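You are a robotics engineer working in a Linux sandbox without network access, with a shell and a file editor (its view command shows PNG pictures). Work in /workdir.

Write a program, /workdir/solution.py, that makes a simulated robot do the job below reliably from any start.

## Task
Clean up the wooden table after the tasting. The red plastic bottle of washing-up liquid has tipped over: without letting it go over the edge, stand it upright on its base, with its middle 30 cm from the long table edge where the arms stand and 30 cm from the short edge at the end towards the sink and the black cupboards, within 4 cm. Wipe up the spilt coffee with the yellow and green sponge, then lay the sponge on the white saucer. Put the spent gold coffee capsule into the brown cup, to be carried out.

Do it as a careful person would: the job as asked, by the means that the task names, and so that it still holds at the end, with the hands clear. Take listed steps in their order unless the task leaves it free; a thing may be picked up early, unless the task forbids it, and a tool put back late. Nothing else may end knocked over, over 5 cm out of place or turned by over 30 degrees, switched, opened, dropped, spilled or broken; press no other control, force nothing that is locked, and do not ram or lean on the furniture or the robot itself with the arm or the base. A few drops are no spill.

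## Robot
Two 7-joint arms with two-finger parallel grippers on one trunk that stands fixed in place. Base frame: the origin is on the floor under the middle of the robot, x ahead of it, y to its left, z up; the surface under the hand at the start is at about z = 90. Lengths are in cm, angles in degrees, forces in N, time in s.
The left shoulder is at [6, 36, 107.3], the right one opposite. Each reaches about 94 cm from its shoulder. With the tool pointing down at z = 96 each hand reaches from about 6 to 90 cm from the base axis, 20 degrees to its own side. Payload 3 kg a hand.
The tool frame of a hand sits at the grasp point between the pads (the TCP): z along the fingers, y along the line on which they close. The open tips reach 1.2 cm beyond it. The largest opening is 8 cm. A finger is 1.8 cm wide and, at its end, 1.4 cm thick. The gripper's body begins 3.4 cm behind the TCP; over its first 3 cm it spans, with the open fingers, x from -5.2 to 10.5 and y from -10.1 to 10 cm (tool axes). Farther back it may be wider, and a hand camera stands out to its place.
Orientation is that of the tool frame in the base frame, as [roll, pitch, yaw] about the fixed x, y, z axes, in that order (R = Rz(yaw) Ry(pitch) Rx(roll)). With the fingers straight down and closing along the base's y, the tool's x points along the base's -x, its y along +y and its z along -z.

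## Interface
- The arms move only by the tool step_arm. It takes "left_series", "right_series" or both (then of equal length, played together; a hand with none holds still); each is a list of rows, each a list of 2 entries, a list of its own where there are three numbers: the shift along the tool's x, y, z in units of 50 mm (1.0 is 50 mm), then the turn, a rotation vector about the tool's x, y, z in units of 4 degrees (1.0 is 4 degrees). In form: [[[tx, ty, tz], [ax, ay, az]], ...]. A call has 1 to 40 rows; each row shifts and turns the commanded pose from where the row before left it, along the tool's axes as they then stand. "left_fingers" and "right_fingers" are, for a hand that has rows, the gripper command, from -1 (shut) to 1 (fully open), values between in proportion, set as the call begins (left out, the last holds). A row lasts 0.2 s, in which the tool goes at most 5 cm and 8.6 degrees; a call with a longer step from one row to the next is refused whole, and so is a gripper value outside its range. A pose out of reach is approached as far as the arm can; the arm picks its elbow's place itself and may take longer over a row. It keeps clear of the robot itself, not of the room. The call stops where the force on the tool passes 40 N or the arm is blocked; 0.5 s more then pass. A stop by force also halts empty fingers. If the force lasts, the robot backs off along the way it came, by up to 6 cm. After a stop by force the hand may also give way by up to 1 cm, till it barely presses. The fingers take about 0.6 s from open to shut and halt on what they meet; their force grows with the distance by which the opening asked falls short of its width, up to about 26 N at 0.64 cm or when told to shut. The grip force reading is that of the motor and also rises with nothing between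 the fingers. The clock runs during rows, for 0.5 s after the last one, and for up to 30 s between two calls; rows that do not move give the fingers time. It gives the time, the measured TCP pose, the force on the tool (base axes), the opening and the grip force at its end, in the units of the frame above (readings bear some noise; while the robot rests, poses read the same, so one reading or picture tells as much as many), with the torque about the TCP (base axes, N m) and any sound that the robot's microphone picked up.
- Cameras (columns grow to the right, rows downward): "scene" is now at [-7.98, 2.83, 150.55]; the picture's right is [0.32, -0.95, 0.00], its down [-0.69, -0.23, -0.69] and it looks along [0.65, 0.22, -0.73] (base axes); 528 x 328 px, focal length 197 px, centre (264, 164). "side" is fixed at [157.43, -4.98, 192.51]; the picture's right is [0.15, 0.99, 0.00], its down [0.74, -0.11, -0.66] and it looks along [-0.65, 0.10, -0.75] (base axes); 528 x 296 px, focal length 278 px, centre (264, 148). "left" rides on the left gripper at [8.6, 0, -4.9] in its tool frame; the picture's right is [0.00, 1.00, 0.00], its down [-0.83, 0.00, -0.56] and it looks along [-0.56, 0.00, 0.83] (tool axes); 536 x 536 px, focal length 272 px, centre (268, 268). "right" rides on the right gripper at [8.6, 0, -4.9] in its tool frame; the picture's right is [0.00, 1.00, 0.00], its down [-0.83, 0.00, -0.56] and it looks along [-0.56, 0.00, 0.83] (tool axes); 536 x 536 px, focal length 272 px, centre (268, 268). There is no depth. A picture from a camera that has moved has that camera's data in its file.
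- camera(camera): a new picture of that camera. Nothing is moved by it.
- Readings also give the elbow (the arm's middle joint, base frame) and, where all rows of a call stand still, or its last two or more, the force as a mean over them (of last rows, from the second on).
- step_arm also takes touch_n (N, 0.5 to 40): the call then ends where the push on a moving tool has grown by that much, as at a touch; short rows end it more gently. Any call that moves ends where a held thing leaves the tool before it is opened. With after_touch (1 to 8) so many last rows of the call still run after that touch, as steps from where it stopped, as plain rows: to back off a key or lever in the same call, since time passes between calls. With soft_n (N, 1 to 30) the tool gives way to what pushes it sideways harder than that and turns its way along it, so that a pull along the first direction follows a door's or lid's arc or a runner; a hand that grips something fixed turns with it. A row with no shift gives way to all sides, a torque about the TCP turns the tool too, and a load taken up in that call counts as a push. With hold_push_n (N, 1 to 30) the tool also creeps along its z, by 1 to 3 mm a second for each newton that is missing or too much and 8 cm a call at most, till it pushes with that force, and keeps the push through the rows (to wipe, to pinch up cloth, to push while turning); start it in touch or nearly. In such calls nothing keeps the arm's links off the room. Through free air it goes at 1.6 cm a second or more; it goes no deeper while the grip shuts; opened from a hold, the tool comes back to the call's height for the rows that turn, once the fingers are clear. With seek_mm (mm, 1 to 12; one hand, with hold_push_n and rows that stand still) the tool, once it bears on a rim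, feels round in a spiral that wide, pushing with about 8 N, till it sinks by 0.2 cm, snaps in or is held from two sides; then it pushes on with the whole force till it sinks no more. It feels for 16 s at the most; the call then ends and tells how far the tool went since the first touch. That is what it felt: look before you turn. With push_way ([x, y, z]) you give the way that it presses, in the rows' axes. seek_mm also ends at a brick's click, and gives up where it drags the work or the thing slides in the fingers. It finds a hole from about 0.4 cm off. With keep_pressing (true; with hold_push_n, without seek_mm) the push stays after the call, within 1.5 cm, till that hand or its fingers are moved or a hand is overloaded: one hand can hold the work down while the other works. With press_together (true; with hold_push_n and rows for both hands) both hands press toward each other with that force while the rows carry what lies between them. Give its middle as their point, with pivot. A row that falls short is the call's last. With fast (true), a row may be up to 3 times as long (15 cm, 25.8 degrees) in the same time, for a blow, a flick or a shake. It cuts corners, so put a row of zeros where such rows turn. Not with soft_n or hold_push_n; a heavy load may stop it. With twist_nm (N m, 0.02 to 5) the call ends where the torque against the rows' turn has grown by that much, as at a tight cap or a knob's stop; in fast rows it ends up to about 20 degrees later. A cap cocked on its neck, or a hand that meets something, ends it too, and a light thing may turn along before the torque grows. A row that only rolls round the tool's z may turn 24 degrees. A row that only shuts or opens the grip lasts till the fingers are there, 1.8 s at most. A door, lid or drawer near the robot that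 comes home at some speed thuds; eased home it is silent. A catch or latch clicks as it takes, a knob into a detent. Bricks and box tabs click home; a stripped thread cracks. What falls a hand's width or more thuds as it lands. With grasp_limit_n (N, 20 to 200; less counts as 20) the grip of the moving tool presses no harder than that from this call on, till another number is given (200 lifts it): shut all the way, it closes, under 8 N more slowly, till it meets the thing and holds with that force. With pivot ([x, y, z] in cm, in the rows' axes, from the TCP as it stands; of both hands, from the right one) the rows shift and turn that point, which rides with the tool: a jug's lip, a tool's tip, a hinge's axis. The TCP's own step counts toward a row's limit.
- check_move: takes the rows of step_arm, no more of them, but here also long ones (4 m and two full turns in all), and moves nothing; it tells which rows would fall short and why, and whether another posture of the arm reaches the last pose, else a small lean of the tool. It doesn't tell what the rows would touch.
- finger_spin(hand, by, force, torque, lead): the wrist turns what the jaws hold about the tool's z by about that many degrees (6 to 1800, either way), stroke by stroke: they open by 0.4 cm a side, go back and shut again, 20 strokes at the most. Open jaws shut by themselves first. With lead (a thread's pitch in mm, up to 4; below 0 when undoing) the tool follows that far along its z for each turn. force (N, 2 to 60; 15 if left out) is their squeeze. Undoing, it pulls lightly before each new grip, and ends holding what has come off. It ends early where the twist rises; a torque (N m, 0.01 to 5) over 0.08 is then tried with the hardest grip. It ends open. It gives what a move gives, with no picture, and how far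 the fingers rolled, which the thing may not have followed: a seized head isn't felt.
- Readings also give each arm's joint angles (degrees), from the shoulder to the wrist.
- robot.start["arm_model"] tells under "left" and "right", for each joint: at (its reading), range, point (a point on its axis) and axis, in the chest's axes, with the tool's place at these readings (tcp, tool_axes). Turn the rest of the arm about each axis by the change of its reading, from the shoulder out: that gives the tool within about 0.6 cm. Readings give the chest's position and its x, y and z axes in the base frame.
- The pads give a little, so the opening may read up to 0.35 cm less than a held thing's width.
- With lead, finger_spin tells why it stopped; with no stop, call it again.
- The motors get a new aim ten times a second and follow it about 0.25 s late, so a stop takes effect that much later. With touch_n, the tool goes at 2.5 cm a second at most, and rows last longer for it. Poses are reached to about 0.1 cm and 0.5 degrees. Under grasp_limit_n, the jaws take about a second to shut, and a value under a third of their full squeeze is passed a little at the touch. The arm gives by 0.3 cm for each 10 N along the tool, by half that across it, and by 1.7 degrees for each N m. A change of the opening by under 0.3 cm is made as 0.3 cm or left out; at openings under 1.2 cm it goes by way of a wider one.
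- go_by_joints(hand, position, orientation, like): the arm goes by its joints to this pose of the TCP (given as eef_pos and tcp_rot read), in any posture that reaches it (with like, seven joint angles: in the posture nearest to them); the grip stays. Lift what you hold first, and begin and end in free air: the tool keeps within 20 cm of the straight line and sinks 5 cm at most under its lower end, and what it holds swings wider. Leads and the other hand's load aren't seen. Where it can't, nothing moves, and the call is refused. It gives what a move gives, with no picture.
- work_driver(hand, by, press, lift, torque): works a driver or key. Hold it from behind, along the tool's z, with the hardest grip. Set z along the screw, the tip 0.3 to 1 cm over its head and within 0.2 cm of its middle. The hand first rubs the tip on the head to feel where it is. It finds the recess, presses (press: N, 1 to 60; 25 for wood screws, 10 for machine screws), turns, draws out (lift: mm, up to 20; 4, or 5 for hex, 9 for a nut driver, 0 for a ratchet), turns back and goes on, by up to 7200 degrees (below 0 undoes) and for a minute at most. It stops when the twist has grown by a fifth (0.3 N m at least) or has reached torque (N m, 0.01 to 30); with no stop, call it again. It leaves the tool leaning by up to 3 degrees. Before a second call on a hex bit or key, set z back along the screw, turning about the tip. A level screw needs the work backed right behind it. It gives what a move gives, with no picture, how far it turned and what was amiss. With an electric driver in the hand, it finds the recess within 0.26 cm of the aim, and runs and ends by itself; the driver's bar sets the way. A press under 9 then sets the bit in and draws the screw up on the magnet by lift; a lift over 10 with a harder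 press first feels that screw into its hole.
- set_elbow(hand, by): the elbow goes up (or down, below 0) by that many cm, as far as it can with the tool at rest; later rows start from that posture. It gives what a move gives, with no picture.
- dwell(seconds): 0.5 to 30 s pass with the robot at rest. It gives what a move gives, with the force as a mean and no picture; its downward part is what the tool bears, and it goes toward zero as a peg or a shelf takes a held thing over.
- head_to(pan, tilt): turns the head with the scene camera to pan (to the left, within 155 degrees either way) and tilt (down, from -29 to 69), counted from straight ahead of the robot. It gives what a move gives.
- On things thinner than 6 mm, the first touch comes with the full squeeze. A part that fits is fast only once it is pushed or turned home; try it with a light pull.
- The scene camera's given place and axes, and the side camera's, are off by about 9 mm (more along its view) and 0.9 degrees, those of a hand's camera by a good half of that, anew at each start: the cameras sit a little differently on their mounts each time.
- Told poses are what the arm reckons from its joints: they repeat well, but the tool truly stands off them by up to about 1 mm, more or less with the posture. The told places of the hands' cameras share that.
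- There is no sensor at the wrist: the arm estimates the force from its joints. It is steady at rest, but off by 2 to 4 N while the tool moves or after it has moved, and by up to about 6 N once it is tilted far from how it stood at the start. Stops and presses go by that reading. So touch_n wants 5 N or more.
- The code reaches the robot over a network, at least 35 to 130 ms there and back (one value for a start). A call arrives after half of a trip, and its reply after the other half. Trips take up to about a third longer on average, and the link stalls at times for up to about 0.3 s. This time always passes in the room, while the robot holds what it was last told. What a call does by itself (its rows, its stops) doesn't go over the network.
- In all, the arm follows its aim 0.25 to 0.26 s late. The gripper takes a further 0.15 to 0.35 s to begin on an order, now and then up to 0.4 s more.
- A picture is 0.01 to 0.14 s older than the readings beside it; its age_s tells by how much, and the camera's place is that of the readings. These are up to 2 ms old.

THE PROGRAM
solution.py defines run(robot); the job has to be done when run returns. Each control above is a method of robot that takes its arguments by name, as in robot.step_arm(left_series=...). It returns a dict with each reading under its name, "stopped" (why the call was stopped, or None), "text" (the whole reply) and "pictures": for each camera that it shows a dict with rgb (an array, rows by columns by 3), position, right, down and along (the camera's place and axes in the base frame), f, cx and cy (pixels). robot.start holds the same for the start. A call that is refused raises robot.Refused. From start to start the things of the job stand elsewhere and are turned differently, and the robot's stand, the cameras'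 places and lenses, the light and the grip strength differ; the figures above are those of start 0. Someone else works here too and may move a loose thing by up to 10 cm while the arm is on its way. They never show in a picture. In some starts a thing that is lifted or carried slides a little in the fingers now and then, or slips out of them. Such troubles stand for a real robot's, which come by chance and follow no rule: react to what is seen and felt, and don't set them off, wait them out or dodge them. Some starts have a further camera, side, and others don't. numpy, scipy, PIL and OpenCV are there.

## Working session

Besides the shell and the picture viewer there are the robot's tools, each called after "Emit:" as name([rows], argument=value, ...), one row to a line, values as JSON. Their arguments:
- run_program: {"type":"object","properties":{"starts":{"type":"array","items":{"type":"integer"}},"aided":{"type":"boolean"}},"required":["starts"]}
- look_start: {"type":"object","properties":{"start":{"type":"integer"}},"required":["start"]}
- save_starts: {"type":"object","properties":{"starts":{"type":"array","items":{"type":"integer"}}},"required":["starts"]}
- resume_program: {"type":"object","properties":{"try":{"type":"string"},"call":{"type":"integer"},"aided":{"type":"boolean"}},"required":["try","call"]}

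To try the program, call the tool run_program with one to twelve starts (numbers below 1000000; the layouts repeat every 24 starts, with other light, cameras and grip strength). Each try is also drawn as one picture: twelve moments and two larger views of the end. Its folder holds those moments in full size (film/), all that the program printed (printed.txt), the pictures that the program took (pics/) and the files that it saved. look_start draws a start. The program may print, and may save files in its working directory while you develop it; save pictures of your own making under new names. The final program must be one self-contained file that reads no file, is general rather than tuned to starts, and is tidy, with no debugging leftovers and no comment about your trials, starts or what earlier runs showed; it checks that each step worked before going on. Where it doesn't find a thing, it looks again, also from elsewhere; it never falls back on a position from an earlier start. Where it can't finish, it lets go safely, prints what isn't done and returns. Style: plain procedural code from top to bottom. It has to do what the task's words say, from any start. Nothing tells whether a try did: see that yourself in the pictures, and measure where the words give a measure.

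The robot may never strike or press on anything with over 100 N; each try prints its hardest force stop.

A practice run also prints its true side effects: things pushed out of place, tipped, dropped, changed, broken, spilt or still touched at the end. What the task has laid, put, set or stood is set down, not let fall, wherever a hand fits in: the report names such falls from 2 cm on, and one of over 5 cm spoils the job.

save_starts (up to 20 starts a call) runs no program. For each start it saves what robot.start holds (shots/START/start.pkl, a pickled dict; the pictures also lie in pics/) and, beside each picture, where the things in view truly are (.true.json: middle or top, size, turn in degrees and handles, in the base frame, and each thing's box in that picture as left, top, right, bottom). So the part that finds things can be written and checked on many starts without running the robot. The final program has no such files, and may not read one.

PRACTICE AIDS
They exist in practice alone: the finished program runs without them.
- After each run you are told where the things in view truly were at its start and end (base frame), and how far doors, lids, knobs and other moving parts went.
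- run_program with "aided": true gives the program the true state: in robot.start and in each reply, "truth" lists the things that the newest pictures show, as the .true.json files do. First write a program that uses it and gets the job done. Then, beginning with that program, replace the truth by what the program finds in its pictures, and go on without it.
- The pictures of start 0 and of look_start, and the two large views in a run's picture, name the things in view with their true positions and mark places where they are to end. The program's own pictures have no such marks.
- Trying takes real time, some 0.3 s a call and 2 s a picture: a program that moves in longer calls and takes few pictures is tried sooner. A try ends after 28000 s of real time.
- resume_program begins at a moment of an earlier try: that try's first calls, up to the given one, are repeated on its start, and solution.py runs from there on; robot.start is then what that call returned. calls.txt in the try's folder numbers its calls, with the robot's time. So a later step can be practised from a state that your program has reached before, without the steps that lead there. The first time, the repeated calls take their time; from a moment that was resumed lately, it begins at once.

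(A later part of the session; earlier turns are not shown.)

```bash
cd /workdir && cat src/c_things.py src/d_clear.py
```

```text
# ---------------------------------------------------------------- finding things
#
# A "miss" function takes rays in a thing's own axes and tells by how much each passes
# outside (or, below zero, inside) the thing's outline.

def flat_hits(origins, rays):
    return origins[:, :2] - rays[:, :2] * origins[:, 2:] / np.where(abs(rays[:, 2:]) < 1e-3, 1e-3, rays[:, 2:])


def saucer_miss(origins, rays):
    return np.linalg.norm(flat_hits(origins, rays), axis=1) - SAUCER_RADIUS


def cup_miss(origins, rays):
    return np.linalg.norm(flat_hits(origins, rays), axis=1) - CUP_RADIUS


def sponge_miss(origins, rays):
    beyond = abs(flat_hits(origins, rays)) - SPONGE_SIZE[:2] / 2 + 0.5
    return np.linalg.norm(np.maximum(beyond, 0), axis=1) + np.minimum(beyond.max(1), 0) - 0.5


def bottle_miss(origins, rays):
    nearest = np.sum(([10.0, 0, 0] - origins) * rays, 1)
    for span in (12.0, 3.0, 0.75, 0.19):
        depths = nearest[:, None] + np.linspace(-span, span, 9)
        x, y, z = (origins[:, None] + depths[..., None] * rays[:, None]).transpose(2, 0, 1)
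        wide, thick = np.interp(x, BOTTLE[:, 0], BOTTLE[:, 1]), np.interp(x, BOTTLE[:, 0], BOTTLE[:, 2])
        oval = (abs(y / wide) ** 2.3 + abs(z / thick) ** 2.3) ** (1 / 2.3) + 1e-9
        outside = np.maximum(np.hypot(y, z) * (1 - 1 / oval), np.maximum(-x, x - BOTTLE[-1, 0]))
        nearest = depths[np.arange(len(rays)), outside.argmin(1)]
    return outside.min(1)


# For each thing: its colour, its miss function, its middle along its x, and how far from there its outline may lie.
OUTLINES = {"bottle": ("red", bottle_miss, 10, 13), "sponge": ("green", sponge_miss, 0, 8),
            "saucer": ("white", saucer_miss, 0, 11), "cup": ("white", cup_miss, 0, 7.5)}


def outline_rays(view, colour, middle, reach):
    """Origins and directions of the rays through a colour's outline near a point, and the length each stands for."""
    mask, usable = view[colour], view["usable"]
    if colour == "red":  # red ends at the label and the cap too, not only at the bottle's outline
        usable = usable & ~ndimage.binary_dilation(view["white"], iterations=3)
    down = np.argwhere((mask[1:] != mask[:-1]) & usable[1:] & usable[:-1]) + [0.5, 0]
    across = np.argwhere((mask[:, 1:] != mask[:, :-1]) & usable[:, 1:] & usable[:, :-1]) + [0, 0.5]
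    rays = rays_of(view, np.r_[down, across][:, ::-1])
    sight = middle - view["position"]
    rays = rays[(np.linalg.norm(np.cross(rays, sight), axis=1) < reach) & (rays @ sight > 0)]
    stride = 1 + len(rays) // 300
    length = 0.8 * stride * abs(sight @ view["axes"][:, 2]) / view["focal"]
    return np.c_[np.tile(view["position"], (len(rays), 1)), rays, np.full(len(rays), length)][::stride]


def fit_outline(views, name, pose, slack):
    """Fits a thing's pose to the outlines in the views.

    slack tells how far the pose may plausibly be off: in the base's x, y, z and about the
    thing's own axes. Returns the length of outline that agrees, and the pose unless that is too little.
    """
    position, axes = pose
    colour, miss, middle, reach = OUTLINES[name]
    outline = np.concatenate([outline_rays(view, colour, position + middle * axes[:, 0], reach) for view in views])
    if len(outline) < 10:
        return 0.0, None

    def misses(change):
        turned = axes @ turn(change[3:])
        return miss((outline[:, :3] - position - change[:3]) @ turned, outline[:, 3:6] @ turned)

    free = np.flatnonzero(slack)
    prior = np.array(slack, float)[free] ** -2
    change = np.zeros(6)
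    for scale in (1.5, 1.2, 1.0, 0.7, 0.5, 0.4, 0.3, 0.25, 0.25):
        errors = misses(change)
        slopes = np.array([misses(change + step) - errors for step in 0.05 * np.eye(6)[free]]) / 0.05
        weighted = slopes * outline[:, 6] / (1 + (errors / scale) ** 2) ** 2 / 0.2 ** 2
        change[free] -= np.linalg.solve(weighted @ slopes.T + np.diag(prior), weighted @ errors + prior * change[free])
    agreed = outline[abs(misses(change)) < 0.35, 6].sum()
    return agreed, (position + change[:3], axes @ turn(change[3:])) if agreed > 9 else None


def best_fit(views, name, guesses):
    """The fitted pose that most of the outline agrees with, starting from each guess (pose, slack); or None."""
    return max((fit_outline(views, name, *guess) for guess in guesses), key=lambda fit: fit[0])[1]


def best_pose(views, colour, positions, rotations, inside, outside):
    """Of these poses, the one whose inside points show the colour and whose outside points don't."""
    points = np.r_[inside, outside]
    signs = np.r_[np.full(len(inside), 1 / len(inside)), np.full(len(outside), -0.5 / len(outside))]
    scores = np.array([share(views, colour, positions[:, None] + points @ axes.T)[0] @ signs for axes in rotations])
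    rotation, position = np.unravel_index(scores.argmax(), scores.shape)
    return positions[position], rotations[rotation]


def colour_map(views, colour, z):
    """The share of a colour over the table, as if everything lay at height z."""
    return share(views, colour, at_height(GRID, z))[0] * on_table(GRID, -3)


def mean_within(values, radius, hole=0.0):
    """For each cell, the mean of a map over a disc or a ring around it."""
    kernel = disc(radius).astype(np.float32)
    if hole:
        kernel -= np.pad(disc(hole), (len(kernel) - len(disc(hole))) // 2)
    return cv2.filter2D(values, -1, kernel / kernel.sum())


def peak(values, z):
    return values.max(), at_height(GRID[np.unravel_index(values.argmax(), values.shape)], z)


def find_cup(views):
    """The middle of the cup's rim, from its white inside."""
    white = colour_map(views, "white", TABLE_Z + CUP_HEIGHT)
    score, middle = peak(mean_within(white, 4.5) - mean_within(white, 7, 5.5), TABLE_Z + CUP_HEIGHT)
    return fit_outline(views, "cup", (middle, np.eye(3)), [2, 2, 0, 0, 0, 0])[1] if score > 0.5 else None


def find_saucer(views, cup):
    """The middle and the plane of the saucer's rim."""
    white = colour_map(views, "white", TABLE_Z + SAUCER_HEIGHT)
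    if cup is not None:
        white[apart(GRID, cup[0]) < CUP_RADIUS + 2] = 0
    score, middle = peak(mean_within(white, 7.5) + mean_within(white, 7, 5) - mean_within(white, 9.5, 8),
                         TABLE_Z + SAUCER_HEIGHT)
    return fit_outline(views, "saucer", (middle, np.eye(3)), [2, 2, 1.5, 12, 12, 0])[1] if score > 0.6 else None


def find_sponge(views, saucer):
    """The middle of the sponge's green top, with x along its length."""
    score, middle = peak(mean_within(colour_map(views, "green", TABLE_Z + 3.5), 4), TABLE_Z + SPONGE_SIZE[2])
    if score < 0.4:
        return None
    if saucer is not None and apart(middle, saucer[0]) < SAUCER_RADIUS + 2:
        middle += 1.5 * UP
    pose = best_pose(views, "green", middle + lattice(range(-2, 3), range(-2, 3), [0]),
                     [turn(heading * UP) for heading in range(0, 180, 15)],
                     lattice([-3.8, 0, 3.8], [-2.3, 0, 2.3], [0]), lattice([-3, 0, 3], [-4, 4], [0]))
    return fit_outline(views, "sponge", pose, [2, 2, 0, 0, 0, 20])[1]


def find_bottle(views):
    """The middle of the bottle's base, with x towards the cap, whether it lies or stands."""
    score, patch = peak(mean_within(colour_map(views, "red", TABLE_Z + 2.5), 2.5), TABLE_Z)
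    if score < 0.3:
        return None
    middle = np.array([10.0, 0, 0])
    inside = np.r_[lattice([1, 2.5, 11.5, 13], [-3, 0, 3], [0]), lattice([15.5], [-1.8, 1.8], [0]), [[18, 0, 0]]]
    outside = np.r_[lattice([17], [-3.5, 3.5], [0]), lattice([2, 12], [-5, 5], [0]), [[-2, 0, 0], [21, 0, 0]]]
    around = patch + lattice(range(-10, 11), range(-10, 11), [0])
    lying = 2.5, [turn(heading * UP) for heading in range(0, 360, 10)], [2, 2, 0.1, 0, 3, 15]
    standing = middle[0], [upright(heading) for heading in range(0, 180, 30)], [2, 2, 0, 30, 0, 0]
    guesses = []
    for height, rotations, slack in (lying, standing):
        position, axes = best_pose(views, "red", around + height * UP, rotations, inside - middle, outside - middle)
        guesses.append(((position - axes @ middle, axes), slack))
    return best_fit(views, "bottle", guesses)


def upright(heading):
    """The axes of the standing bottle."""
    return turn(heading * UP) @ turn([0, -90, 0])


def is_upright(bottle):
    return bottle[1][2, 0] > 0.95


def find_spill(views):
    """The cells under the largest puddle of coffee, or None."""
    labels, count = ndimage.label(ndimage.binary_closing(colour_map(views, "coffee", TABLE_Z) > 0.55, disc(1)))
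    if not count:
        return None
    puddle = ndimage.binary_fill_holes(labels == 1 + np.bincount(labels.ravel())[1:].argmax())
    return puddle if puddle.sum() * CELL ** 2 > 10 else None


def find_capsule(views, where):
    """The middle of the capsule's foot: a small golden brown patch with wood around it, in the given cells."""
    gold, wood = colour_map(views, "gold", TABLE_Z + 1), colour_map(views, "wood", TABLE_Z + 1)
    likeness = (mean_within(gold, 1.5) - 2 * mean_within(gold, 3.5, 2.2)) * mean_within(wood, 3.5, 2.2) * where
    score, middle = peak(likeness, TABLE_Z)
    if score < 0.25:
        return None
    patch = gold * (apart(GRID, middle) < 2.5)
    return at_height(np.tensordot(patch, GRID, 2) / patch.sum(), TABLE_Z), np.eye(3)


def gold_in_cup(views, cup):
    """Whether the capsule shows against the cup's white inside."""
    areas = []
    for view in views:
        rim = at_height(GRID[apart(GRID, cup[0]) < CUP_RADIUS - 1], cup[0][2])
        shown, seen = sample(view, view["gold"] | view["wood"], rim)
        areas.append(shown.sum() * CELL ** 2 * seen.all())
    return max(areas) > 2.5


# ---------------------------------------------------------------- keeping clear

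def box_points(x, y, z, step=1.2):
    """Points on the faces of a box, given by its three ranges."""
    points = lattice(*[np.linspace(low, high, int(np.ceil((high - low) / step)) + 1) for low, high in (x, y, z)])
    return points[np.any((points == points.min(0)) | (points == points.max(0)), 1)]


def oval_points(profile):
    """Points on a body with oval sections. The profile's rows are x, half width and half thickness."""
    rows = np.concatenate([np.linspace(first, second, int(np.linalg.norm(second - first) / 0.3) + 2)
                           for first, second in zip(profile, profile[1:])])
    angles = np.linspace(0, 2 * np.pi, 160)
    return (rows[:, None] * np.c_[np.ones(160), np.cos(angles), np.sin(angles)]).reshape(-1, 3)


def round_points(profile):
    """Points on a body that is round about z. The profile's rows are z and radius."""
    return oval_points(np.array(profile, float)[:, [0, 1, 1]])[:, ::-1]


SHAPES = {
    "bottle": oval_points(BOTTLE),
    "sponge": box_points((-4.5, 4.5), (-3, 3), (-SPONGE_SIZE[2], 0), 0.33),
    "saucer": round_points([[0.2, SAUCER_RADIUS], [SAUCER_HEIGHT, 3], [SAUCER_HEIGHT, 0]]),
    "cup": round_points([[0, CUP_RADIUS + 0.3], [0, 0]]),
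    "capsule": round_points([[0, CAPSULE_RADIUS], [0.3, 1.55], [CAPSULE_HEIGHT, 1.15], [CAPSULE_HEIGHT, 0]]),
}
HAND_BODY = np.concatenate([
    box_points((-2, 2), (-10.1, 10.1), (-4.6, -3.4)), box_points((-3.2, 3.2), (-10.2, 10.2), (-10, -7), 1.6),
    box_points((-5.4, -3.2), (-3, 3), (-7.5, -3.6)), box_points((7.3, 10.7), (-2.1, 2.1), (-7.6, -4.3)),
    box_points((-4.5, 4.5), (-4.5, 4.5), (-18, -11), 3)])


def hand_points(opening):
    """Points on the hand and on what it holds, in the tool's axes."""
    finger = np.r_[box_points((-0.9, 0.9), (0, 1.4), (-1, 1.2)), box_points((-1, 1), (0, 2.4), (-3, -2))]
    finger[:, 1] += opening / 2
    parts = [HAND_BODY, finger, finger * [1, -1, 1]]
    if state["load"]:
        shape = SHAPES[state["load"]["name"]]
        parts.append(placed(shape[::1 + len(shape) // 500], state["load"]["grip"]))
    return np.concatenate(parts)


def bare_wood(view):
    """The pixels that show the table top. Wood-coloured print within a dark thing is left out."""
    pixels = np.indices(view["wood"].shape)[::-1].reshape(2, -1).T
    top = on_table(on_plane(view, pixels, TABLE_Z), 1.0).reshape(view["wood"].shape)
    covered = (view["dark"] & view["usable"] & top).astype(np.uint8)
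    for outline in cv2.findContours(covered, cv2.RETR_EXTERNAL, cv2.CHAIN_APPROX_SIMPLE)[0]:
        cv2.fillConvexPoly(covered, cv2.convexHull(outline), 1)
    return ndimage.binary_opening(view["wood"], iterations=2) & (covered == 0)


def thing_heights(names):
    """A map of how high the named things reach."""
    heights = np.full(GRID.shape[:2], TABLE_Z, np.float32)
    for name in names:
        if state["things"][name] is not None:
            points = placed(SHAPES[name], state["things"][name])
            np.maximum.at(heights, cells_of(points), np.maximum(points[:, 2], TABLE_Z + 1))
    return heights


def map_clutter(views):
    """A map of how high the other things on the table may reach, going by the wood that they hide."""
    for view in views:
        view["bare"] = bare_wood(view)
    known = ndimage.binary_dilation((thing_heights(SHAPES) > TABLE_Z) | state["spill"], disc(1.5))
    bare, seen = share(views, "bare", at_height(GRID, TABLE_Z + 0.5))
    solid = ndimage.binary_opening((bare == 0) & (seen > 0) & on_table(GRID, 2) & ~known, np.ones((2, 2)))
    labels, count = ndimage.label(solid)
    heights = np.full(GRID.shape[:2], TABLE_Z, np.float32)
    for label in range(1, count + 1):
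        footprint = labels == label
        columns, top = GRID[footprint], 1.5
        highest = next(height for area, height in CLUTTER_HEIGHTS if len(columns) * CELL ** 2 < area)
        while len(columns) and top < highest:
            columns = columns[share(views, "bare", at_height(columns, TABLE_Z + top - 0.5))[0] == 0]
            top += 0.5
        footprint = ndimage.binary_dilation(footprint, disc(1.5 if top > 10 else 0.5))
        heights[footprint] = np.maximum(heights[footprint], TABLE_Z + top)
    return heights


def clearance_field(*ignored):
    """For each height and cell, roughly how far it is to the nearest thing; below zero inside one."""
    if state["load"]:
        ignored += (state["load"]["name"],)
    heights = np.maximum(state["clutter"], thing_heights(set(SHAPES) - set(ignored)))
    layers = [np.full(heights.shape, 9, np.float32)]
    for z in np.arange(TABLE_Z, HIGH, CELL):
        solid = (heights > z).astype(np.uint8)
        outside, inside = [np.minimum(cv2.distanceTransform(mask, cv2.DIST_L2, 5), 30) for mask in (1 - solid, solid)]
        layers.append(np.minimum(CELL * (outside - inside - 0.5 + solid), np.maximum(layers[-1], 0) + 1.5 * CELL))
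    return np.array(layers[1:])


def clearance(field, points):
    """The least clearance in each set of points."""
    layers = np.clip((points[..., 2] - TABLE_Z) / CELL, 0, len(field) - 1).astype(int)
    return field[(layers,) + cells_of(points)].min(-1)
```

```bash
cd /workdir && cat src/e_arm.py src/f_move.py
```

```text
# ---------------------------------------------------------------- the arms' geometry

def arm_frames(hand, angles):
    """The tool's pose at these joint angles, and a point on each joint's axis with that axis."""
    model = state["arms"][hand]
    shift, axes = state["chest"]
    points, directions = [], []
    for at, point, axis, angle in zip(model["at"], model["point"], model["axis"], angles):
        points.append(shift + axes @ point)
        directions.append(axes @ axis)
        axes = axes @ turn(axis * (angle - at))
        shift = points[-1] - axes @ point
    return (shift + axes @ model["tcp"], axes @ model["tool_axes"].T), np.array(points), np.array(directions)


def shoulder(hand):
    return placed(state["arms"][hand]["point"][1], state["chest"])


def bearing(hand, position):
    """The heading from the shoulder to a point."""
    return heading_of(position - shoulder(hand))


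def spare_reach(hand, pose):
    """How much farther the arm could stretch, going by where its wrist has to be."""
    x, y, z = (shoulder(hand) - pose[0]) @ pose[1]
    return 71.9 - np.hypot(z + 20.7, np.hypot(x, y) - 8.8)


def usual_posture(hand, pose):
    """Joint angles that are roughly right for a pose, with the elbow up."""
    position, axes = pose
    side = 1 if hand == "right" else -1
    if axes[2, 2] > -0.45:  # level fingers need the forearm rolled over
        return np.array([side * bearing(hand, position) - 20, 13, 0, 137, 94, 79, 31])
    roll = side * (bearing(hand, position) - heading_of(axes[:, 0] + axes[:, 2])) - 180
    return np.array([side * bearing(hand, position), 10, 0, 100, 0, 90, (roll + 225) % 360 - 225])


def solve_arm(hand, pose, angles):
    """Joint angles near the given ones that bring the tool to the pose, or None."""
    low, high = (state["arms"][hand]["range"] + [3, -3]).T
    low[3] = 30
    for _ in range(50):
        angles = np.clip(angles, low, high)
        (position, axes), points, directions = arm_frames(hand, angles)
        error = np.r_[pose[0] - position, 30 * axes @ np.radians(turn_between(axes, pose[1]))]
        if np.linalg.norm(error) < 0.08:
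            return angles
        slopes = np.r_[np.cross(directions, position - points).T, 30 * directions.T]
        for _ in range(2):  # a joint at its limit leaves the work to the others
            change = np.degrees(slopes.T @ np.linalg.solve(slopes @ slopes.T + np.eye(6), error))
            slopes = slopes * ~((angles <= low) & (change < 0) | (angles >= high) & (change > 0))
        angles = angles + change * min(1, 20 / (abs(change).max() + 1e-9))
    return None


def arm_points(hand, angles):
    """Points on the underside of the forearm and the wrist."""
    points = arm_frames(hand, angles)[1]
    middles = np.r_[np.linspace(points[3], points[4], 10), [points[6]]]
    ball = lattice([-1, 0, 1], [-1, 0, 1], [-1, -0.01])
    return (middles[:, None] + 7 * ball / np.linalg.norm(ball, axis=1, keepdims=True)).reshape(-1, 3)


# ---------------------------------------------------------------- planning
#
# An option is (cost, hand, leg). A leg is the list of poses that the tool takes close to a thing.

def rank(options, shape, field):
    """The options in which the hand keeps clear, the best first."""
    ranked = []
    for cost, hand, leg in options:
        spare = min(spare_reach(hand, pose) for pose in leg)
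        if spare < 0.3:
            continue
        poses = [leg[0]] + [(position, last[1]) for first, last in zip(leg, leg[1:])
                            for position in np.linspace(first[0], last[0], 5)[1:]]
        room = min(clearance(field, placed(shape, pose)) for pose in poses)
        if room > -1.0:
            ranked.append((cost + 5 * np.exp(-room) + 0.5 * np.exp(-spare), hand, leg))
    return sorted(ranked, key=lambda option: option[0])


def postures_along(hand, poses, angles, field):
    """The joint angles for each of the poses in turn, or None where the arm falls short or meets something."""
    postures = []
    for pose in poses:
        angles = solve_arm(hand, pose, angles)
        if angles is None or clearance(field, arm_points(hand, angles)) < 1:
            return None
        postures.append(angles)
    return postures


def feasible(options, shape, field):
    """Yields the options that the arm can do, the best first, each with the posture at its start."""
    for _, hand, leg in rank(options, shape, field)[:150]:
        postures = postures_along(hand, leg, usual_posture(hand, leg[0]), field)
        if postures is not None:
            yield hand, leg, postures[0]


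def route(hand, start, goal, shape, field):
    """Poses from one posture to another, no higher than it takes to keep clear; or None."""
    parts = np.linspace(0, 1, 21)[:, None]
    postures = start + parts * (goal - start)
    poses = [arm_frames(hand, angles)[0] for angles in postures]
    bodies = np.array([np.r_[shape @ axes.T, arm_points(hand, angles) - position]
                       for angles, (position, axes) in zip(postures, poses)])
    line = poses[0][0] + parts * (poses[-1][0] - poses[0][0])
    length = np.linalg.norm(line[-1] - line[0])
    lifts = np.arange(32.0)
    paths = []
    for bend in (0, -0.2, -0.4, 0.2):  # towards the shoulder or away from it
        path = line + bend * length * np.sin(np.pi * parts) * level(bearing(hand, line.mean(0)))
        points = (path[:, None] + bodies)[:, None] + lifts[:, None, None] * UP
        room = np.minimum(clearance(field, points), points[..., 2].min(-1) - TABLE_Z)
        wanted = np.minimum(room[0, 0] + 0.12 * length * parts, room[-1, 0] + 0.12 * length * (1 - parts))
        lift = ndimage.maximum_filter1d(lifts[np.argmax(room >= np.minimum(wanted - 0.3, 2.5), 1)], 3)
        heights = path[:, 2] + lift
        path[:, 2] = np.minimum(np.maximum.accumulate(heights), np.maximum.accumulate(heights[::-1])[::-1])
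        paths.append((path[:, 2].mean() + 2 * abs(bend), path))
    for _, path in sorted(paths, key=lambda scored: scored[0]):
        lifted = [(position, axes) for position, (_, axes) in zip(path, poses)]
        if postures_along(hand, lifted, start, field) is not None:
            return lifted
    return None


def posture_above(hand, angles):
    """A posture high above this one, drawn in towards the shoulder as far as it has to be; or None."""
    position, axes = arm_frames(hand, angles)[0]
    for back in range(0, 40, 4):
        pose = at_height(position, HIGH) - back * level(bearing(hand, position)), axes
        above = solve_arm(hand, pose, angles) if spare_reach(hand, pose) > 3 else None
        if above is not None:
            return above
    return None


# ---------------------------------------------------------------- moving

def command(name, **arguments):
    reply = getattr(state["robot"], name)(**arguments)
    state["readings"].update(reply)
    return reply


def reading(hand, name):
    return np.array(state["readings"][f"{hand}_{name}"], float)


def pose_of(hand):
    return reading(hand, "eef_pos"), Rotation.from_euler("xyz", reading(hand, "tcp_rot"), degrees=True).as_matrix()


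def look(hand):
    free_rows = {"sponge": 235, "capsule": 280, "bottle": 325}[state["load"]["name"]] if state["load"] else None
    return make_view(hand, command("camera", camera=hand)["pictures"][hand], free_rows)


def rows_through(hand, poses, longest, widest):
    """Rows that take the tool through the poses in straight lines, each row within a length and a turn."""
    position, axes = pose_of(hand)
    rows = []
    for goal, goal_axes in poses:
        shift, spin = goal - position, turn_between(axes, goal_axes)
        count = 1 + int(max(np.linalg.norm(shift) / longest, np.linalg.norm(spin) / widest))
        for _ in range(count):
            rows.append([(shift @ axes / count / 5).tolist(), (spin / count / 4).tolist()])
            axes = axes @ turn(spin / count)
        position = goal
    return rows


def in_reach(hand, poses):
    """Whether the robot itself sees its way through the poses."""
    rows = rows_through(hand, poses, 100, 180)[:40]
    return "fall short" not in command("check_move", **{f"{hand}_series": rows})["text"]


def follow(hand, poses, step=2.5, **options):
    """Takes the tool through the poses. Returns why it was stopped on the way, or None."""
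    rows = rows_through(hand, poses, step, 6)
    for first in range(0, len(rows), 40):
        stopped = command("step_arm", **{f"{hand}_series": rows[first:first + 40]}, **options)["stopped"]
        if stopped:
            return stopped
    return None


def move(hand, poses, step=2.5, **options):
    """Takes the tool through the poses and makes sure that it arrives, with its load if it has one."""
    stopped = follow(hand, poses, step, **options)
    check_load(hand)
    if np.linalg.norm(pose_of(hand)[0] - poses[-1][0]) > 1.0:
        raise Trouble(f"the {hand} hand did not arrive ({stopped or 'it fell short'})")


def set_fingers(hand, opening, squeeze=200):
    command("step_arm", **{f"{hand}_series": [[[0, 0, 0], [0, 0, 0]]] * 5, f"{hand}_fingers": opening / 4 - 1},
            grasp_limit_n=squeeze)


def is_gripping(hand):
    return reading(hand, "finger_force") > 2.5 and reading(hand, "grip_width") > 1.2


def check_load(hand):
    if state["load"] and not is_gripping(hand):
        name, state["load"] = state["load"]["name"], None
        raise Trouble(f"the {name} is not in the hand")


def travel(hand, angles):
    """Swings an empty arm to a posture high above the table. Returns whether it got there."""
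    if state["working"] not in (None, hand):
        park()
    position, axes = arm_frames(hand, angles)[0]
    try:
        command("go_by_joints", hand=hand, position=position.tolist(), like=angles.tolist(),
                orientation=Rotation.from_matrix(axes).as_euler("xyz", degrees=True).tolist())
    except state["robot"].Refused:
        return False
    state["working"] = hand
    return np.linalg.norm(pose_of(hand)[0] - position) < 2


def travel_to(hand, position, pitch):
    pose = position, pointing(bearing(hand, position), pitch)
    angles = solve_arm(hand, pose, usual_posture(hand, pose))
    return angles is not None and travel(hand, angles)


def park():
    """Takes the working hand up and out of the other's way, with its fingers open."""
    hand = state["working"]
    if hand is None:
        return
    if pose_of(hand)[0][2] < HIGH - 3:
        angles = reading(hand, "joint angles")
        above = posture_above(hand, angles)
        shape = hand_points(reading(hand, "grip_width"))
        path = above is not None and route(hand, angles, above, shape, clearance_field())
        follow(hand, path or [(at_height(pose_of(hand)[0], HIGH), pose_of(hand)[1])], 3.5)
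    if reading(hand, "grip_width") < OPEN - 0.2:
        set_fingers(hand, OPEN)
    travel_to(hand, at_height(shoulder(hand) + [22, 26 if hand == "left" else -26, 0], HIGH), 80)
    state["working"] = None


def approach(options, opening, name):
    """Brings an empty hand to the start of the best option for a thing. Returns the hand and the leg, or None."""
    shape, field = hand_points(opening), clearance_field(name)
    for hand, leg, angles in itertools.islice(feasible(options, shape, field), 12):
        above = posture_above(hand, angles)
        path = above is not None and route(hand, above, angles, hand_points(OPEN), field)
        if path and travel(hand, above) and in_reach(hand, path + leg):
            move(hand, path + leg[:1], 3.5)
            return hand, leg
    return None


def carry(options, *ignored):
    """Carries the load to the start of the best option and returns its leg."""
    hand = state["working"]
    shape = hand_points(reading(hand, "grip_width") + 1)
    field, whole_field = clearance_field(*ignored), clearance_field()
    for _, leg, angles in itertools.islice(feasible(options, shape, field), 30):
        path = route(hand, reading(hand, "joint angles"), angles, shape, whole_field)
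        if path and in_reach(hand, path + leg):
            move(hand, path + leg[:1])
            return leg
    raise Trouble(f"there is no clear way for the {state['load']['name']}")
```

```bash
cd /workdir && cat src/g_jobs.py
```

```text
# ---------------------------------------------------------------- looking round

def survey_views(variant):
    """Pictures of the table from three places for each hand. Each variant uses other places."""
    middle = table_point(*TABLE_SIZE / 2)[1] if state["table"] else 0.0
    aside, ahead = [(23, 0), (13, 5), (33, -3)][variant % 3]
    views = []
    for hand, side in zip(HANDS, (1, -1)):
        x, y, _ = shoulder(hand)
        across = np.clip(middle + side * aside - y, -50, 50)
        farthest = np.sqrt((74 + min(ahead, 0)) ** 2 - across ** 2)
        for forward, pitch in ((30 + ahead, 72), (48 + ahead, 56), (farthest, 56)):
            if travel_to(hand, np.array([x + forward, y + across, 134]), pitch):
                views.append(look(hand))
        park()
    return views


def take_stock(views):
    """Finds the things, the coffee and the clutter in the survey's pictures."""
    cup = find_cup(views)
    saucer = find_saucer(views, cup)
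    if not state["spill"].any():
        puddle = find_spill(views)
        state["spill"] = state["spill"] if puddle is None else puddle
    state["coffee"] = coffee_left(views)
    elsewhere = ~ndimage.binary_dilation(state["coffee"], disc(1))
    if cup is not None:
        elsewhere &= apart(GRID, cup[0]) > CUP_RADIUS + 1
    state["capsule_in_cup"] = cup is not None and gold_in_cup(views, cup)
    state["things"] = {"cup": cup, "saucer": saucer, "sponge": find_sponge(views, saucer), "bottle": find_bottle(views),
                       "capsule": None if state["capsule_in_cup"] else find_capsule(views, elsewhere)}
    state["clutter"] = map_clutter(views)
    state["views"] = views


def coffee_left(views):
    """The cells in and around the spill that still show coffee."""
    cells = ndimage.binary_dilation(state["spill"], disc(2)) & (colour_map(views, "coffee", TABLE_Z) > 0.4)
    return cells if cells.sum() * CELL ** 2 > 0.6 else np.zeros_like(cells)


def known(name):
    if state["things"][name] is None:
        raise Trouble(f"the {name} is not to be seen")
    return state["things"][name]


def look_closer(hand, name, leg):
    """Looks at a thing from close by, and returns the leg corrected by what that shows."""
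    before, views = known(name), [look(hand)]
    if name == "capsule":
        now = find_capsule(views, apart(GRID, before[0]) < 4)
    else:
        now = fit_outline(views, name, before, np.r_[1, 1, 0, 5 * (abs(before[1][2]) > 0.9)])[1]
    if now is None or apart(now[0], before[0]) > 1.5:
        raise Trouble(f"the {name} is no longer where it was")
    state["things"][name] = now
    return [compose(now, compose(inverse(before), pose)) for pose in leg]


# ---------------------------------------------------------------- taking and setting down

def grasp_leg(pose):
    """The way to a grasp along the fingers, from where the hand's camera sees the thing well."""
    return [shifted(pose, -9 * pose[1][:, 2]), pose]


def reach_around(name, options, opening):
    """Brings the fingers around a thing, up to the leg's second pose. Returns the hand and the leg, or None."""
    chosen = approach(options, opening, name)
    if chosen is None:
        return None
    hand, leg = chosen[0], look_closer(chosen[0], name, chosen[1])
    if opening < OPEN:
        set_fingers(hand, opening)
    state["way_out"] = leg[:1]
    move(hand, leg[:2], 0.5, touch_n=7)
    return hand, leg


def lift(hand, name, opening, squeeze, shift=3.5 * UP):
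    """Closes the fingers on a thing and lifts it a little."""
    set_fingers(hand, opening, squeeze)
    pose = pose_of(hand)
    state["load"] = {"name": name, "grip": compose(inverse(pose), known(name)), "from": pose}
    check_load(hand)
    state["way_out"] = []
    move(hand, [shifted(pose, UP), shifted(pose, shift)], 0.8)


def holding_at(pose):
    """The tool's pose that has the load at this pose."""
    return compose(pose, inverse(state["load"]["grip"]))


def lower_to_touch(hand, leg):
    """Follows a leg and goes on downwards till the load bears on something."""
    state["way_out"] = leg[:1]
    stopped = follow(hand, leg + [shifted(leg[-1], -1.5 * UP)], 0.4, touch_n=6)
    check_load(hand)
    if not stopped or pose_of(hand)[0][2] > leg[-1][0][2] + 2:
        raise Trouble(f"the {state['load']['name']} did not come to rest where it should")


def release(hand, way_out):
    """Opens the fingers just enough and leaves the thing where it is."""
    name, pose = state["load"]["name"], compose(pose_of(hand), state["load"]["grip"])
    set_fingers(hand, min(OPEN, reading(hand, "grip_width") + {"bottle": 3, "sponge": 2.8, "capsule": 1}[name]))
    state["things"][name], state["load"], state["way_out"] = pose, None, []
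    follow(hand, [shifted(pose_of(hand), way_out)], 1.0)


def put_back(hand):
    """Sets the load down where it was taken from or, failing that, where it is."""
    origin = state["load"]["from"]
    try:
        carry([(0, hand, [shifted(origin, 3.5 * UP), origin])], *SHAPES)
    except Trouble as trouble:
        print(trouble)
    if state["load"]:
        pose = pose_of(hand)
        follow(hand, [shifted(pose, (TABLE_Z - pose[0][2]) * UP)], 0.4, touch_n=6)
        release(hand, -9 * pose[1][:, 2])


def clear_away():
    """Leaves the working hand empty and parked, whatever has happened before."""
    hand = state["working"]
    if state["load"] and state["way_out"]:
        follow(hand, state["way_out"], 1.0)
        state["way_out"] = []
    if state["load"]:
        put_back(hand)
    if state["way_out"]:
        if is_gripping(hand):
            set_fingers(hand, min(OPEN, reading(hand, "grip_width") + 1.5))
        follow(hand, state["way_out"], 1.0)
        state["way_out"] = []
    park()


# ---------------------------------------------------------------- the bottle

def bottle_goal():
    return table_point(*BOTTLE_GOAL)


def bottle_stands():
    bottle = state["things"]["bottle"]
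    return bottle is not None and is_upright(bottle) and apart(bottle[0], bottle_goal()) < 2.5


def bottle_grasp(along, quarter=2, back=0.0):
    """The tool across the bottle at this distance from its base, with the camera towards the cap."""
    axes = turn([90 * quarter, 0, 0])
    return compose(known("bottle"), (np.array([along, 0, 0]) - back * axes[:, 2], axes))


def saucer_leans_on_bottle():
    saucer, bottle = state["things"]["saucer"], known("bottle")
    if saucer is None or is_upright(bottle) or saucer[1][2, 2] > 0.99:
        return False
    spine = placed(np.array([[x, 0, 2] for x in np.arange(0, 19, 0.5)]), bottle)
    dish = placed(lattice(range(-4, 5), range(-4, 5), [0]), saucer)
    return apart(spine, saucer[0]).min() < SAUCER_RADIUS + 2 and share(state["views"], "red", dish)[0].mean() < 0.15


def draw_bottle_out(hand):
    """Slides the bottle sideways from under the saucer, so that the saucer settles where it lies."""
    position, axes = known("bottle")
    away = level(heading_of(axes[:, 1])) * np.sign((position - known("saucer")[0]) @ axes[:, 1])
    for along, opening, back in ((BOTTLE_WAIST, OPEN, 0.1), (BOTTLE_TIP, 3.2, 0.4)):
        options = [(0, hand, grasp_leg(bottle_grasp(along, back=back)))]
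        if [score for score, _, _ in rank(options, hand_points(opening), clearance_field("bottle")) if score < 4] \
                and reach_around("bottle", options, opening):
            set_fingers(hand, 0)
            if not is_gripping(hand):
                raise Trouble("the fingers missed the bottle")
            state["way_out"] = []
            follow(hand, [shifted(pose_of(hand), 10 * away + 0.4 * axes[:, 0])], 0.4, touch_n=20)
            set_fingers(hand, opening)
            follow(hand, [shifted(pose_of(hand), 9 * UP)], 1.0)
            return
    raise Trouble("there is no room to take hold of the bottle under the saucer")


def measure_bottle_in_hand(hand):
    """Finds how the bottle sits in the fingers now: it may have slid, or swung about the pads."""
    tool, views = pose_of(hand), [look(hand)]
    guesses = [(compose(tool, compose((np.zeros(3), turn([0, swing, 0])), state["load"]["grip"])), [2, 2, 2, 0, 15, 1])
               for swing in (0, -15, 15, 35)]
    bottle = best_fit(views, "bottle", guesses)
    if bottle is None:
        raise Trouble("the bottle is not to be seen in the hand")
    state["load"]["grip"] = compose(inverse(tool), bottle)


def standing_options(hand):
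    """Ways to stand the held bottle on its place, best with the wrist turned across the arm."""
    goal, options = bottle_goal(), []
    for heading in range(0, 360, 10):
        tool = holding_at((goal, upright(heading)))
        off = (heading_of(tool[1][:, 2]) - bearing(hand, goal) - 60 + 180) % 360 - 180
        if abs(off) < 35 and tool[1][2, 2] < 0.25:
            options.append((abs(off) / 20, hand, [shifted(tool, 3 * UP), tool]))
    return options


def stand_bottle():
    hand = min(HANDS, key=lambda hand: apart(shoulder(hand), bottle_goal()))
    if saucer_leans_on_bottle():
        return draw_bottle_out(hand)
    # The fingers only just span the bottle: they come in at its waist, centre it, and slide up to its balance.
    options = [(cost, hand, grasp_leg(bottle_grasp(BOTTLE_WAIST, quarter, back)) + [bottle_grasp(along, quarter, back)])
               for quarter in (range(4) if is_upright(known("bottle")) else [2])
               for cost, along, back in ((0, BOTTLE_BALANCE, 0), (1, BOTTLE_BALANCE, 0.5), (2, BOTTLE_BALANCE - 1, 0))]
    reached = reach_around("bottle", options, OPEN)
    if not reached:
        raise Trouble("there is no room to take hold of the bottle")
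    set_fingers(hand, 0)
    set_fingers(hand, OPEN)
    state["way_out"] = grasp_leg(reached[1][2])[:1]
    move(hand, reached[1][2:], 0.5, touch_n=10)
    lift(hand, "bottle", 0, 200, 3.5 * UP + 1.5 * at_height(known("bottle")[1][:, 0], 0))
    for _ in range(4):
        measure_bottle_in_hand(hand)
        base, axes = compose(pose_of(hand), state["load"]["grip"])
        if apart(base, bottle_goal()) < 1 and axes[2, 0] > np.cos(np.radians(2.5)):
            break
        carry(standing_options(hand))
    else:
        raise Trouble("the bottle does not hang upright in the hand")
    lower_to_touch(hand, [pose_of(hand), shifted(pose_of(hand), (TABLE_Z - base[2]) * UP)])
    release(hand, -9 * pose_of(hand)[1][:, 2])


# ---------------------------------------------------------------- the coffee and the sponge

def coffee_is_wiped():
    return state["spill"].any() and not state["coffee"].any()


def sponge_is_on_saucer():
    sponge, saucer = state["things"]["sponge"], state["things"]["saucer"]
    return sponge is not None and saucer is not None and apart(sponge[0], saucer[0]) < 2.5


def sponge_grasps(hands):
    """Across the sponge's width, with the fingers straight down or leaning along its length."""
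    options = []
    for hand, flip, lean in itertools.product(hands, (0, 180), (0, -12, 12, -24, 24)):
        tool = compose(known("sponge"), (-UP, pointing(flip, 90 + lean)))
        stretch = max(apart(shoulder(hand), place) for place in (tool[0], known("saucer")[0]))
        options.append((abs(lean) / 12 + stretch / 20, hand, grasp_leg(tool)))
    return options


def turn_cost(hand, tool):
    return np.linalg.norm(turn_between(pose_of(hand)[1], tool[1])) / 150


def wiping_options(hand):
    """Overlapping lanes across the coffee, with the sponge's long side leading."""
    options = []
    for heading, overshoot in itertools.product(range(0, 360, 15), (2.5, 1.0, -0.5)):
        axes = turn(heading * UP)
        cells = at_height(GRID[state["coffee"]], TABLE_Z + SPONGE_SIZE[2]) @ axes
        (near, right, z), (far, left, _) = cells.min(0), cells.max(0)
        half = max((far - near) / 2 - 1.5, 0.5)
        lanes = (near + far) / 2 + np.linspace(-half, half, 2 + int(half / 1.5))
        ends = [right - overshoot, left + overshoot]
        leg = [holding_at((axes @ [lane, end, z], axes))
               for count, lane in enumerate(lanes) for end in ends[::(-1) ** count]]
        options.append((turn_cost(hand, leg[0]) - 0.4 * overshoot, hand, [shifted(leg[0], 3 * UP)] + leg))
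    return options


def inspecting_options(hand):
    """Poses from which the hand's camera sees the whole spill past the sponge."""
    middle = at_height(GRID[state["spill"]].mean(0), TABLE_Z + 9)
    poses = [(middle - 13 * level(heading), pointing(heading, 58)) for heading in range(0, 360, 15)]
    return [(turn_cost(hand, pose), hand, [pose]) for pose in poses]


def wipe(hand):
    leg = carry(wiping_options(hand))
    lower_to_touch(hand, leg[:2])
    state["way_out"] = []
    depth = (pose_of(hand)[0][2] - leg[1][0][2]) * UP
    stopped = follow(hand, [shifted(pose, depth) for pose in leg[2:]], 1.2, hold_push_n=6,
                     push_way=(-UP @ leg[1][1]).tolist())
    move(hand, [shifted(pose_of(hand), 3.5 * UP)], 1.0)
    if stopped:
        raise Trouble(f"the wiping was stopped ({stopped})")
    carry(inspecting_options(hand))
    state["coffee"] = coffee_left([look(hand)])


def laying_options(hand):
    """Ways to lay the held sponge in the middle of the saucer, after a look at it from beside."""
    options = []
    for heading in range(0, 360, 15):
        tool = holding_at((at_height(known("saucer")[0], TABLE_Z + SPONGE_SIZE[2] + 1), turn(heading * UP)))
        above = shifted(tool, 4.5 * UP)
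        options.append((turn_cost(hand, tool), hand, [shifted(above, -4 * at_height(tool[1][:, 0], 0)), above, tool]))
    return options


def wipe_and_lay_sponge():
    if not state["spill"].any():
        raise Trouble("the spilt coffee is not to be seen")
    reached = reach_around("sponge", sponge_grasps(HANDS), 7.8)
    if not reached:
        raise Trouble("there is no room to take hold of the sponge")
    hand = reached[0]
    lift(hand, "sponge", 4.2, 200)
    for _ in range(4):
        if state["coffee"].any():
            wipe(hand)
    leg = look_closer(hand, "saucer", carry(laying_options(hand), "saucer"))
    move(hand, leg[1:2])
    lower_to_touch(hand, leg[1:])
    release(hand, 6 * UP)


# ---------------------------------------------------------------- the capsule

def capsule_grasps(hands, foot):
    options = []
    for hand, pitch, off in itertools.product(hands, (80, 70, 62, 55, 48), range(-180, 180, 6)):
        tool = at_height(foot, TABLE_Z + 2), pointing(bearing(hand, foot) + off, pitch)
        options.append((abs(pitch - 66) / 30 + abs(off) / 90, hand, grasp_leg(tool)))
    return options


def cup_hands():
    """The hands that reach into the cup."""
    rim = known("cup")[0]
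    return [hand for hand in HANDS
            if spare_reach(hand, (rim - 2.2 * level(bearing(hand, rim)), pointing(bearing(hand, rim), 40))) > 0.4]


def capsule_is_at_hand():
    """False where the capsule lies beyond the hand that would have to bring it to the cup."""
    if state["things"]["capsule"] is None or state["things"]["cup"] is None or not cup_hands():
        return True
    options = capsule_grasps(cup_hands(), known("capsule")[0])
    return any(feasible(options, hand_points(5.6), clearance_field("capsule")))


def take_capsule(hands):
    reached = reach_around("capsule", capsule_grasps(hands, known("capsule")[0]), 5.6)
    if not reached:
        raise Trouble("there is no room to take hold of the capsule")
    lift(reached[0], "capsule", 0, 20)
    return reached[0]


def pass_capsule_over():
    """Sets the capsule down on a free spot that both hands reach."""
    hand = take_capsule(HANDS)
    spots = at_height(GRID[::6, ::6].reshape(-1, 2), TABLE_Z)
    stretch = np.max([apart(spots, shoulder(either)) for either in HANDS], 0)
    room = clearance(clearance_field(), spots[:, None])
    free = on_table(spots, 15) & (room > 5) & (stretch < 82) & (apart(spots, bottle_goal()) > 22)
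    if state["spill"].any():
        free &= apart(spots, GRID[state["spill"]].mean(0)) > 22
    options = []
    for spot, cost in zip(spots[free], (apart(spots, known("cup")[0]) / 20 - room / 3)[free]):
        for heading in range(0, 360, 30):
            tool = holding_at((spot, turn(heading * UP)))
            options.append((cost + turn_cost(hand, tool), hand, [shifted(tool, 3 * UP), tool]))
    lower_to_touch(hand, carry(options))
    release(hand, -6 * pose_of(hand)[1][:, 2])


def dropping_options(hand):
    """Ways to bring the held capsule into the cup, the better the deeper it gets."""
    rim = known("cup")[0]
    shape = hand_points(reading(hand, "grip_width") + 1)
    middle = placed(CAPSULE_HEIGHT / 2 * UP, state["load"]["grip"])
    options = []
    for pitch, off in itertools.product((88, 78, 68, 60, 53, 47, 42, 37), range(-60, 61, 6)):
        heading = bearing(hand, rim) + off
        axes = pointing(heading, pitch)
        for ahead, aside in itertools.product((1.5, 0.7, 0, -0.7, -1.4, -2), (0, -1.2, 1.2)):
            position = at_height(rim + ahead * level(heading) + aside * level(heading + 90) - axes @ middle, 0)
            points = placed(shape, (position, axes))
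            position[2] = TABLE_Z + np.max(np.interp(apart(points, rim), *CUP_SECTION.T) - points[:, 2])
            lowest = (position + axes @ middle)[2]
            if lowest < rim[2] + 0.5:
                above = position + (rim[2] + 3 - lowest) * UP, axes
                options.append((0.7 * (lowest - TABLE_Z) + 0.3 * np.hypot(ahead, aside) + abs(off) / 60, hand,
                                [shifted(above, -5 * level(heading)), above, (position, axes)]))
    return options


def put_capsule_in_cup():
    if not cup_hands():
        raise Trouble("the cup is out of reach")
    hand = take_capsule(cup_hands())
    leg = look_closer(hand, "cup", carry(dropping_options(hand), "cup"))
    move(hand, leg[1:2], 1.5)
    leg = look_closer(hand, "cup", leg)
    state["way_out"] = leg[1:2]
    follow(hand, leg[1:], 0.4, touch_n=6)
    check_load(hand)
    if pose_of(hand)[0][2] > leg[2][0][2] + 1.5:
        raise Trouble("the capsule did not get into the cup")
    release(hand, leg[1][0] - leg[2][0])
    follow(hand, leg[:1])


# ---------------------------------------------------------------- the whole job

# Each step: what is wrong while it is open, how to tell that it is done, and how to do it.
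STEPS = [
    ("the capsule is beyond the hand that reaches the cup", capsule_is_at_hand, pass_capsule_over),
    ("the bottle does not stand on its place", bottle_stands, stand_bottle),
    ("the coffee is not wiped up or the sponge is not on the saucer",
     lambda: coffee_is_wiped() and sponge_is_on_saucer(), wipe_and_lay_sponge),
    ("the capsule is not in the cup", lambda: state["capsule_in_cup"], put_capsule_in_cup),
]
TRIES = 6


def begin(robot):
    """Finds the table and how the hands' cameras sit. Returns the first survey's pictures, or None."""
    start = robot.start
    state.update(
        robot=robot, readings=dict(start), mounts={hand: np.zeros(6) for hand in HANDS},
        arms={hand: {key: np.array(value, float) for key, value in start["arm_model"][hand].items()} for hand in HANDS},
        chest=(np.array(start["chest position"], float), np.array(start["chest axes"], float).T),
        things=dict.fromkeys(SHAPES), clutter=np.full(GRID.shape[:2], TABLE_Z), spill=np.zeros(GRID.shape[:2], bool),
        load=None, working="right", way_out=[])
    first = [make_view(camera, start["pictures"][camera]) for camera in HANDS]
    state["table"] = find_table(first + [make_view("scene", start["pictures"]["scene"])])
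    for variant in range(3):
        views = survey_views(variant)
        state["table"] = find_table(views) if views else None
        if state["table"]:
            calibrate_mounts(first + views)
            state["table"] = find_table(views) or state["table"]
            return views
    return None


def run(robot):
    views = begin(robot)
    if views is None:
        print("Not done: the table is not to be seen.")
        return
    take_stock(views)
    tries = [0] * len(STEPS)
    variant = 0
    while True:
        step = next((step for step, (_, done, _) in enumerate(STEPS) if tries[step] < TRIES and not done()), None)
        if step is None:
            break
        tries[step] += 1
        try:
            STEPS[step][2]()
            variant = 0
        except (Trouble, robot.Refused) as trouble:
            print(f"Looking again: {trouble}.")
            variant += 1
        clear_away()
        take_stock(survey_views(variant) or state["views"])
    undone = [wrong for wrong, done, _ in STEPS if not done()]
    print("Not done: " + "; ".join(undone) + "." if undone else "All done.")
```

```bash
cd /workdir && cat dev/fake.py dev/data.py; cat shots/16/*.true.json | head -c 2500; ls shots/16 runs | head -80
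```

```text
import sys,time,glob; sys.path.insert(0,'dev')
from data import *
exec(''.join(open(f).read() for f in sorted(glob.glob('src/[a-g]_*.py'))))
np.set_printoptions(precision=1,suppress=True,linewidth=250)
D=load(); M=pickle.load(open('dev/mounts.pkl','rb')); ST=pickle.load(open('shots/0/start.pkl','rb'))
class Refused(Exception): pass
class Fake:
    Refused=Refused
    def __init__(s): s.q={h:np.array(ST[h+'_joint angles']) for h in HANDS}; s.w={h:8. for h in HANDS}; s.f={h:0 for h in HANDS}; s.log=[]
    def rep(s,stopped=None):
        r={'stopped':stopped,'text':'ok'}
        for h in HANDS:
            p,R=arm_frames(h,s.q[h])[0]
            r.update({h+'_eef_pos':p,h+'_tcp_rot':Rotation.from_matrix(R).as_euler('xyz',degrees=True),h+'_joint angles':s.q[h],h+'_grip_width':s.w[h],h+'_finger_force':s.f[h]})
        return r
    def go_by_joints(s,hand,position,orientation,like): s.q[hand]=np.array(like); return s.rep()
    def check_move(s,**k): return {'text':'ok'}
    def step_arm(s,touch_n=None,**k):
        h='left' if 'left_series' in k else 'right'
        if h+'_fingers' in k:
            w=(k[h+'_fingers']+1)*4; held={'bottle':7.6,'sponge':4.2,'capsule':2.6}[s.target]
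            s.w[h]=max(w,held) if w<held+0.01 and w<4.3 and (w==0 or s.target=='sponge') else w; s.f[h]=20*(w==0 or abs(w-4.2)<0.01)
        p,R=arm_frames(h,s.q[h])[0]
        for t,a in k[h+'_series']:
            p=p+R@np.array(t)*5; R=R@turn(np.array(a)*4)
            q=solve_arm(h,(p,R),s.q[h])
            if q is None: s.log.append('SHORT'); break
            s.q[h]=q
            pts=placed(hand_points(s.w[h]),(p,R))
            if state['load']:
                n=len(HAND_BODY); low=placed(placed(SHAPES[state['load']['name']][::7],state['load']['grip']),(p,R))[:,2].min()-(1.0 if state['load']['name']=='sponge' and apart(p,known('saucer')[0])<3 else 0); s.top=max(s.top,low)
                if touch_n and low<90.05: return s.rep('touch')
            for n,f in s.obst.items():
                d=f(np.r_[pts,arm_points(h,q)]).min()
                if d<s.near.get(n,(9,))[0]: s.near[n]=(d,)
        return s.rep()
def cyl(c,r,top): return lambda P:np.maximum(apart(P,c)-r(P[:,2]-90),P[:,2]-top)
def obst(T):
    o={}; c=lambda n:np.array(T[n]['centre'])
    o['tamper']=cyl(c('tamper'),lambda z:np.where(z<2,2.8,1.7),98.2)
    o['jug']=cyl(c('server lid'),lambda z:np.interp(z,[0,8,11],[6.2,5.5,4]),102.8)
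    R=turn(T['coffee bag']['yaw']*UP)
    def bag(P):
        L=(P-c('coffee bag'))@R; return np.max([abs(L[:,0])-5.35,abs(L[:,1])-np.interp(P[:,2]-90,[0,8,18.4],[3.75,3.5,0.5]),P[:,2]-108.4],0)
    o['bag']=bag
    o['scale']=lambda P:np.max([abs(P[:,0]-c('kitchen scale')[0])-11,abs(P[:,1]-c('kitchen scale')[1])-8.5,P[:,2]-92],0)
    o['table']=lambda P:P[:,2]-90+2
    return o
look_closer=lambda hand,name,leg:leg
def measure_bottle_in_hand(hand): pass
look=lambda hand:None
_cl=coffee_left
_carry=carry; _approach=approach
def desc(h,leg):
    p,R=leg[-1]; return '%s p%.0f o%.0f z%.1f'%(h[0],np.degrees(np.arctan2(-R[2,2],R[2,0])),(heading_of(R[:,0]+R[:,2])-bearing(h,p)+180)%360-180,p[2])
def carry(o,*i):
    leg=_carry(o,*i); rb.log.append('['+desc(state['working'],leg)+']'); return leg
def approach(o,op,n):
    rb.target=n; r=_approach(o,op,n); rb.log.append(n+':'+(desc(*r) if r else 'NONE')); return r
for s in sorted(D,key=lambda s:s%24):
    if len(sys.argv)>1 and str(s%24) not in sys.argv[1:]: continue
    pics,T=D[s]; rb=Fake(); rb.start=ST; rb.target='bottle'; rb.obst={}
    state.clear(); state.update(robot=rb,mounts=M[s],arms={hand: {key: np.array(value, float) for key, value in ST["arm_model"][hand].items()} for hand in HANDS},chest=(np.array(ST['chest position']),np.eye(3)),spill=np.zeros(GRID.shape[:2],bool),load=None,working=None,way_out=[])
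    state['readings']=rb.rep()
    V=[make_view(p['cam'],p) for p in pics]; state['table']=find_table(V[3:7]); coffee_left=_cl
    t0=time.time(); take_stock(V[3:7]+V[1:3]); coffee_left=lambda v:np.zeros(GRID.shape[:2],bool)
    if state['things']['sponge'] is None: state['things']['sponge']=fit_outline([V[9]],'sponge',best_pose([V[9]],'green',np.array([T['sponge']['centre']])+[0,0,1.6],[turn(h*UP) for h in range(0,180,15)],lattice([-3.8, 0, 3.8], [-2.3, 0, 2.3], [0]), lattice([-3, 0, 3], [-4, 4], [0])),[2,2,0,0,0,20])[1]
    rb.obst=obst(T); print('L',s%24,'stock %.1fs'%(time.time()-t0))
    for i,(w,done,do) in enumerate(STEPS):
        rb.near={}; rb.top=90; rb.log=[]; t0=time.time()
        if done(): continue
        try: do()
        except Trouble as e: rb.log.append('TROUBLE '+str(e))
        clear_away()
        print('   ',' '.join(rb.log),'| top %.1f'%(rb.top-90),{k:round(float(v[0]),1) for k,v in rb.near.items() if v[0]<1.8},'%.0fs'%(time.time()-t0))
import pickle,glob,numpy as np,re
def load():
    D={}
    for d in glob.glob('/workdir/runs/019_*')+glob.glob('/workdir/runs/020_*'):
        s=int(d.split('start')[-1]); pics=pickle.load(open(d+'/pics.pkl','rb')); T={}
        for p in pics:
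            t=p.get('truth')
            if t:
                for x in (t['things'] if isinstance(t,dict) else t): T[x['name']]=x
        D[s]=(pics,T)
    return dict(sorted(D.items()))
runs:
003_start0
004_start0
005_start0
006_start0
007_start10
008_start14
008_start19
008_start3
009_start1
009_start10
009_start2
009_start20
009_start21
009_start4
010_start14
011_start1
011_start10
011_start12
011_start14
011_start4
012_start14
013_start19
014_start19
015_start12
015_start17
016_start12
017_start12
018_start0
018_start3
018_start5
019_start25
019_start26
019_start27
019_start28
019_start30
019_start31
019_start32
019_start33
019_start34
019_start35
019_start36
019_start37
020_start16
020_start17
020_start18
020_start19
020_start20
020_start21
020_start22
020_start23
020_start24
020_start29
020_start38
020_start39

shots/16:
pics
start.pklcat: 'shots/16/*.true.json': No such file or directory
```

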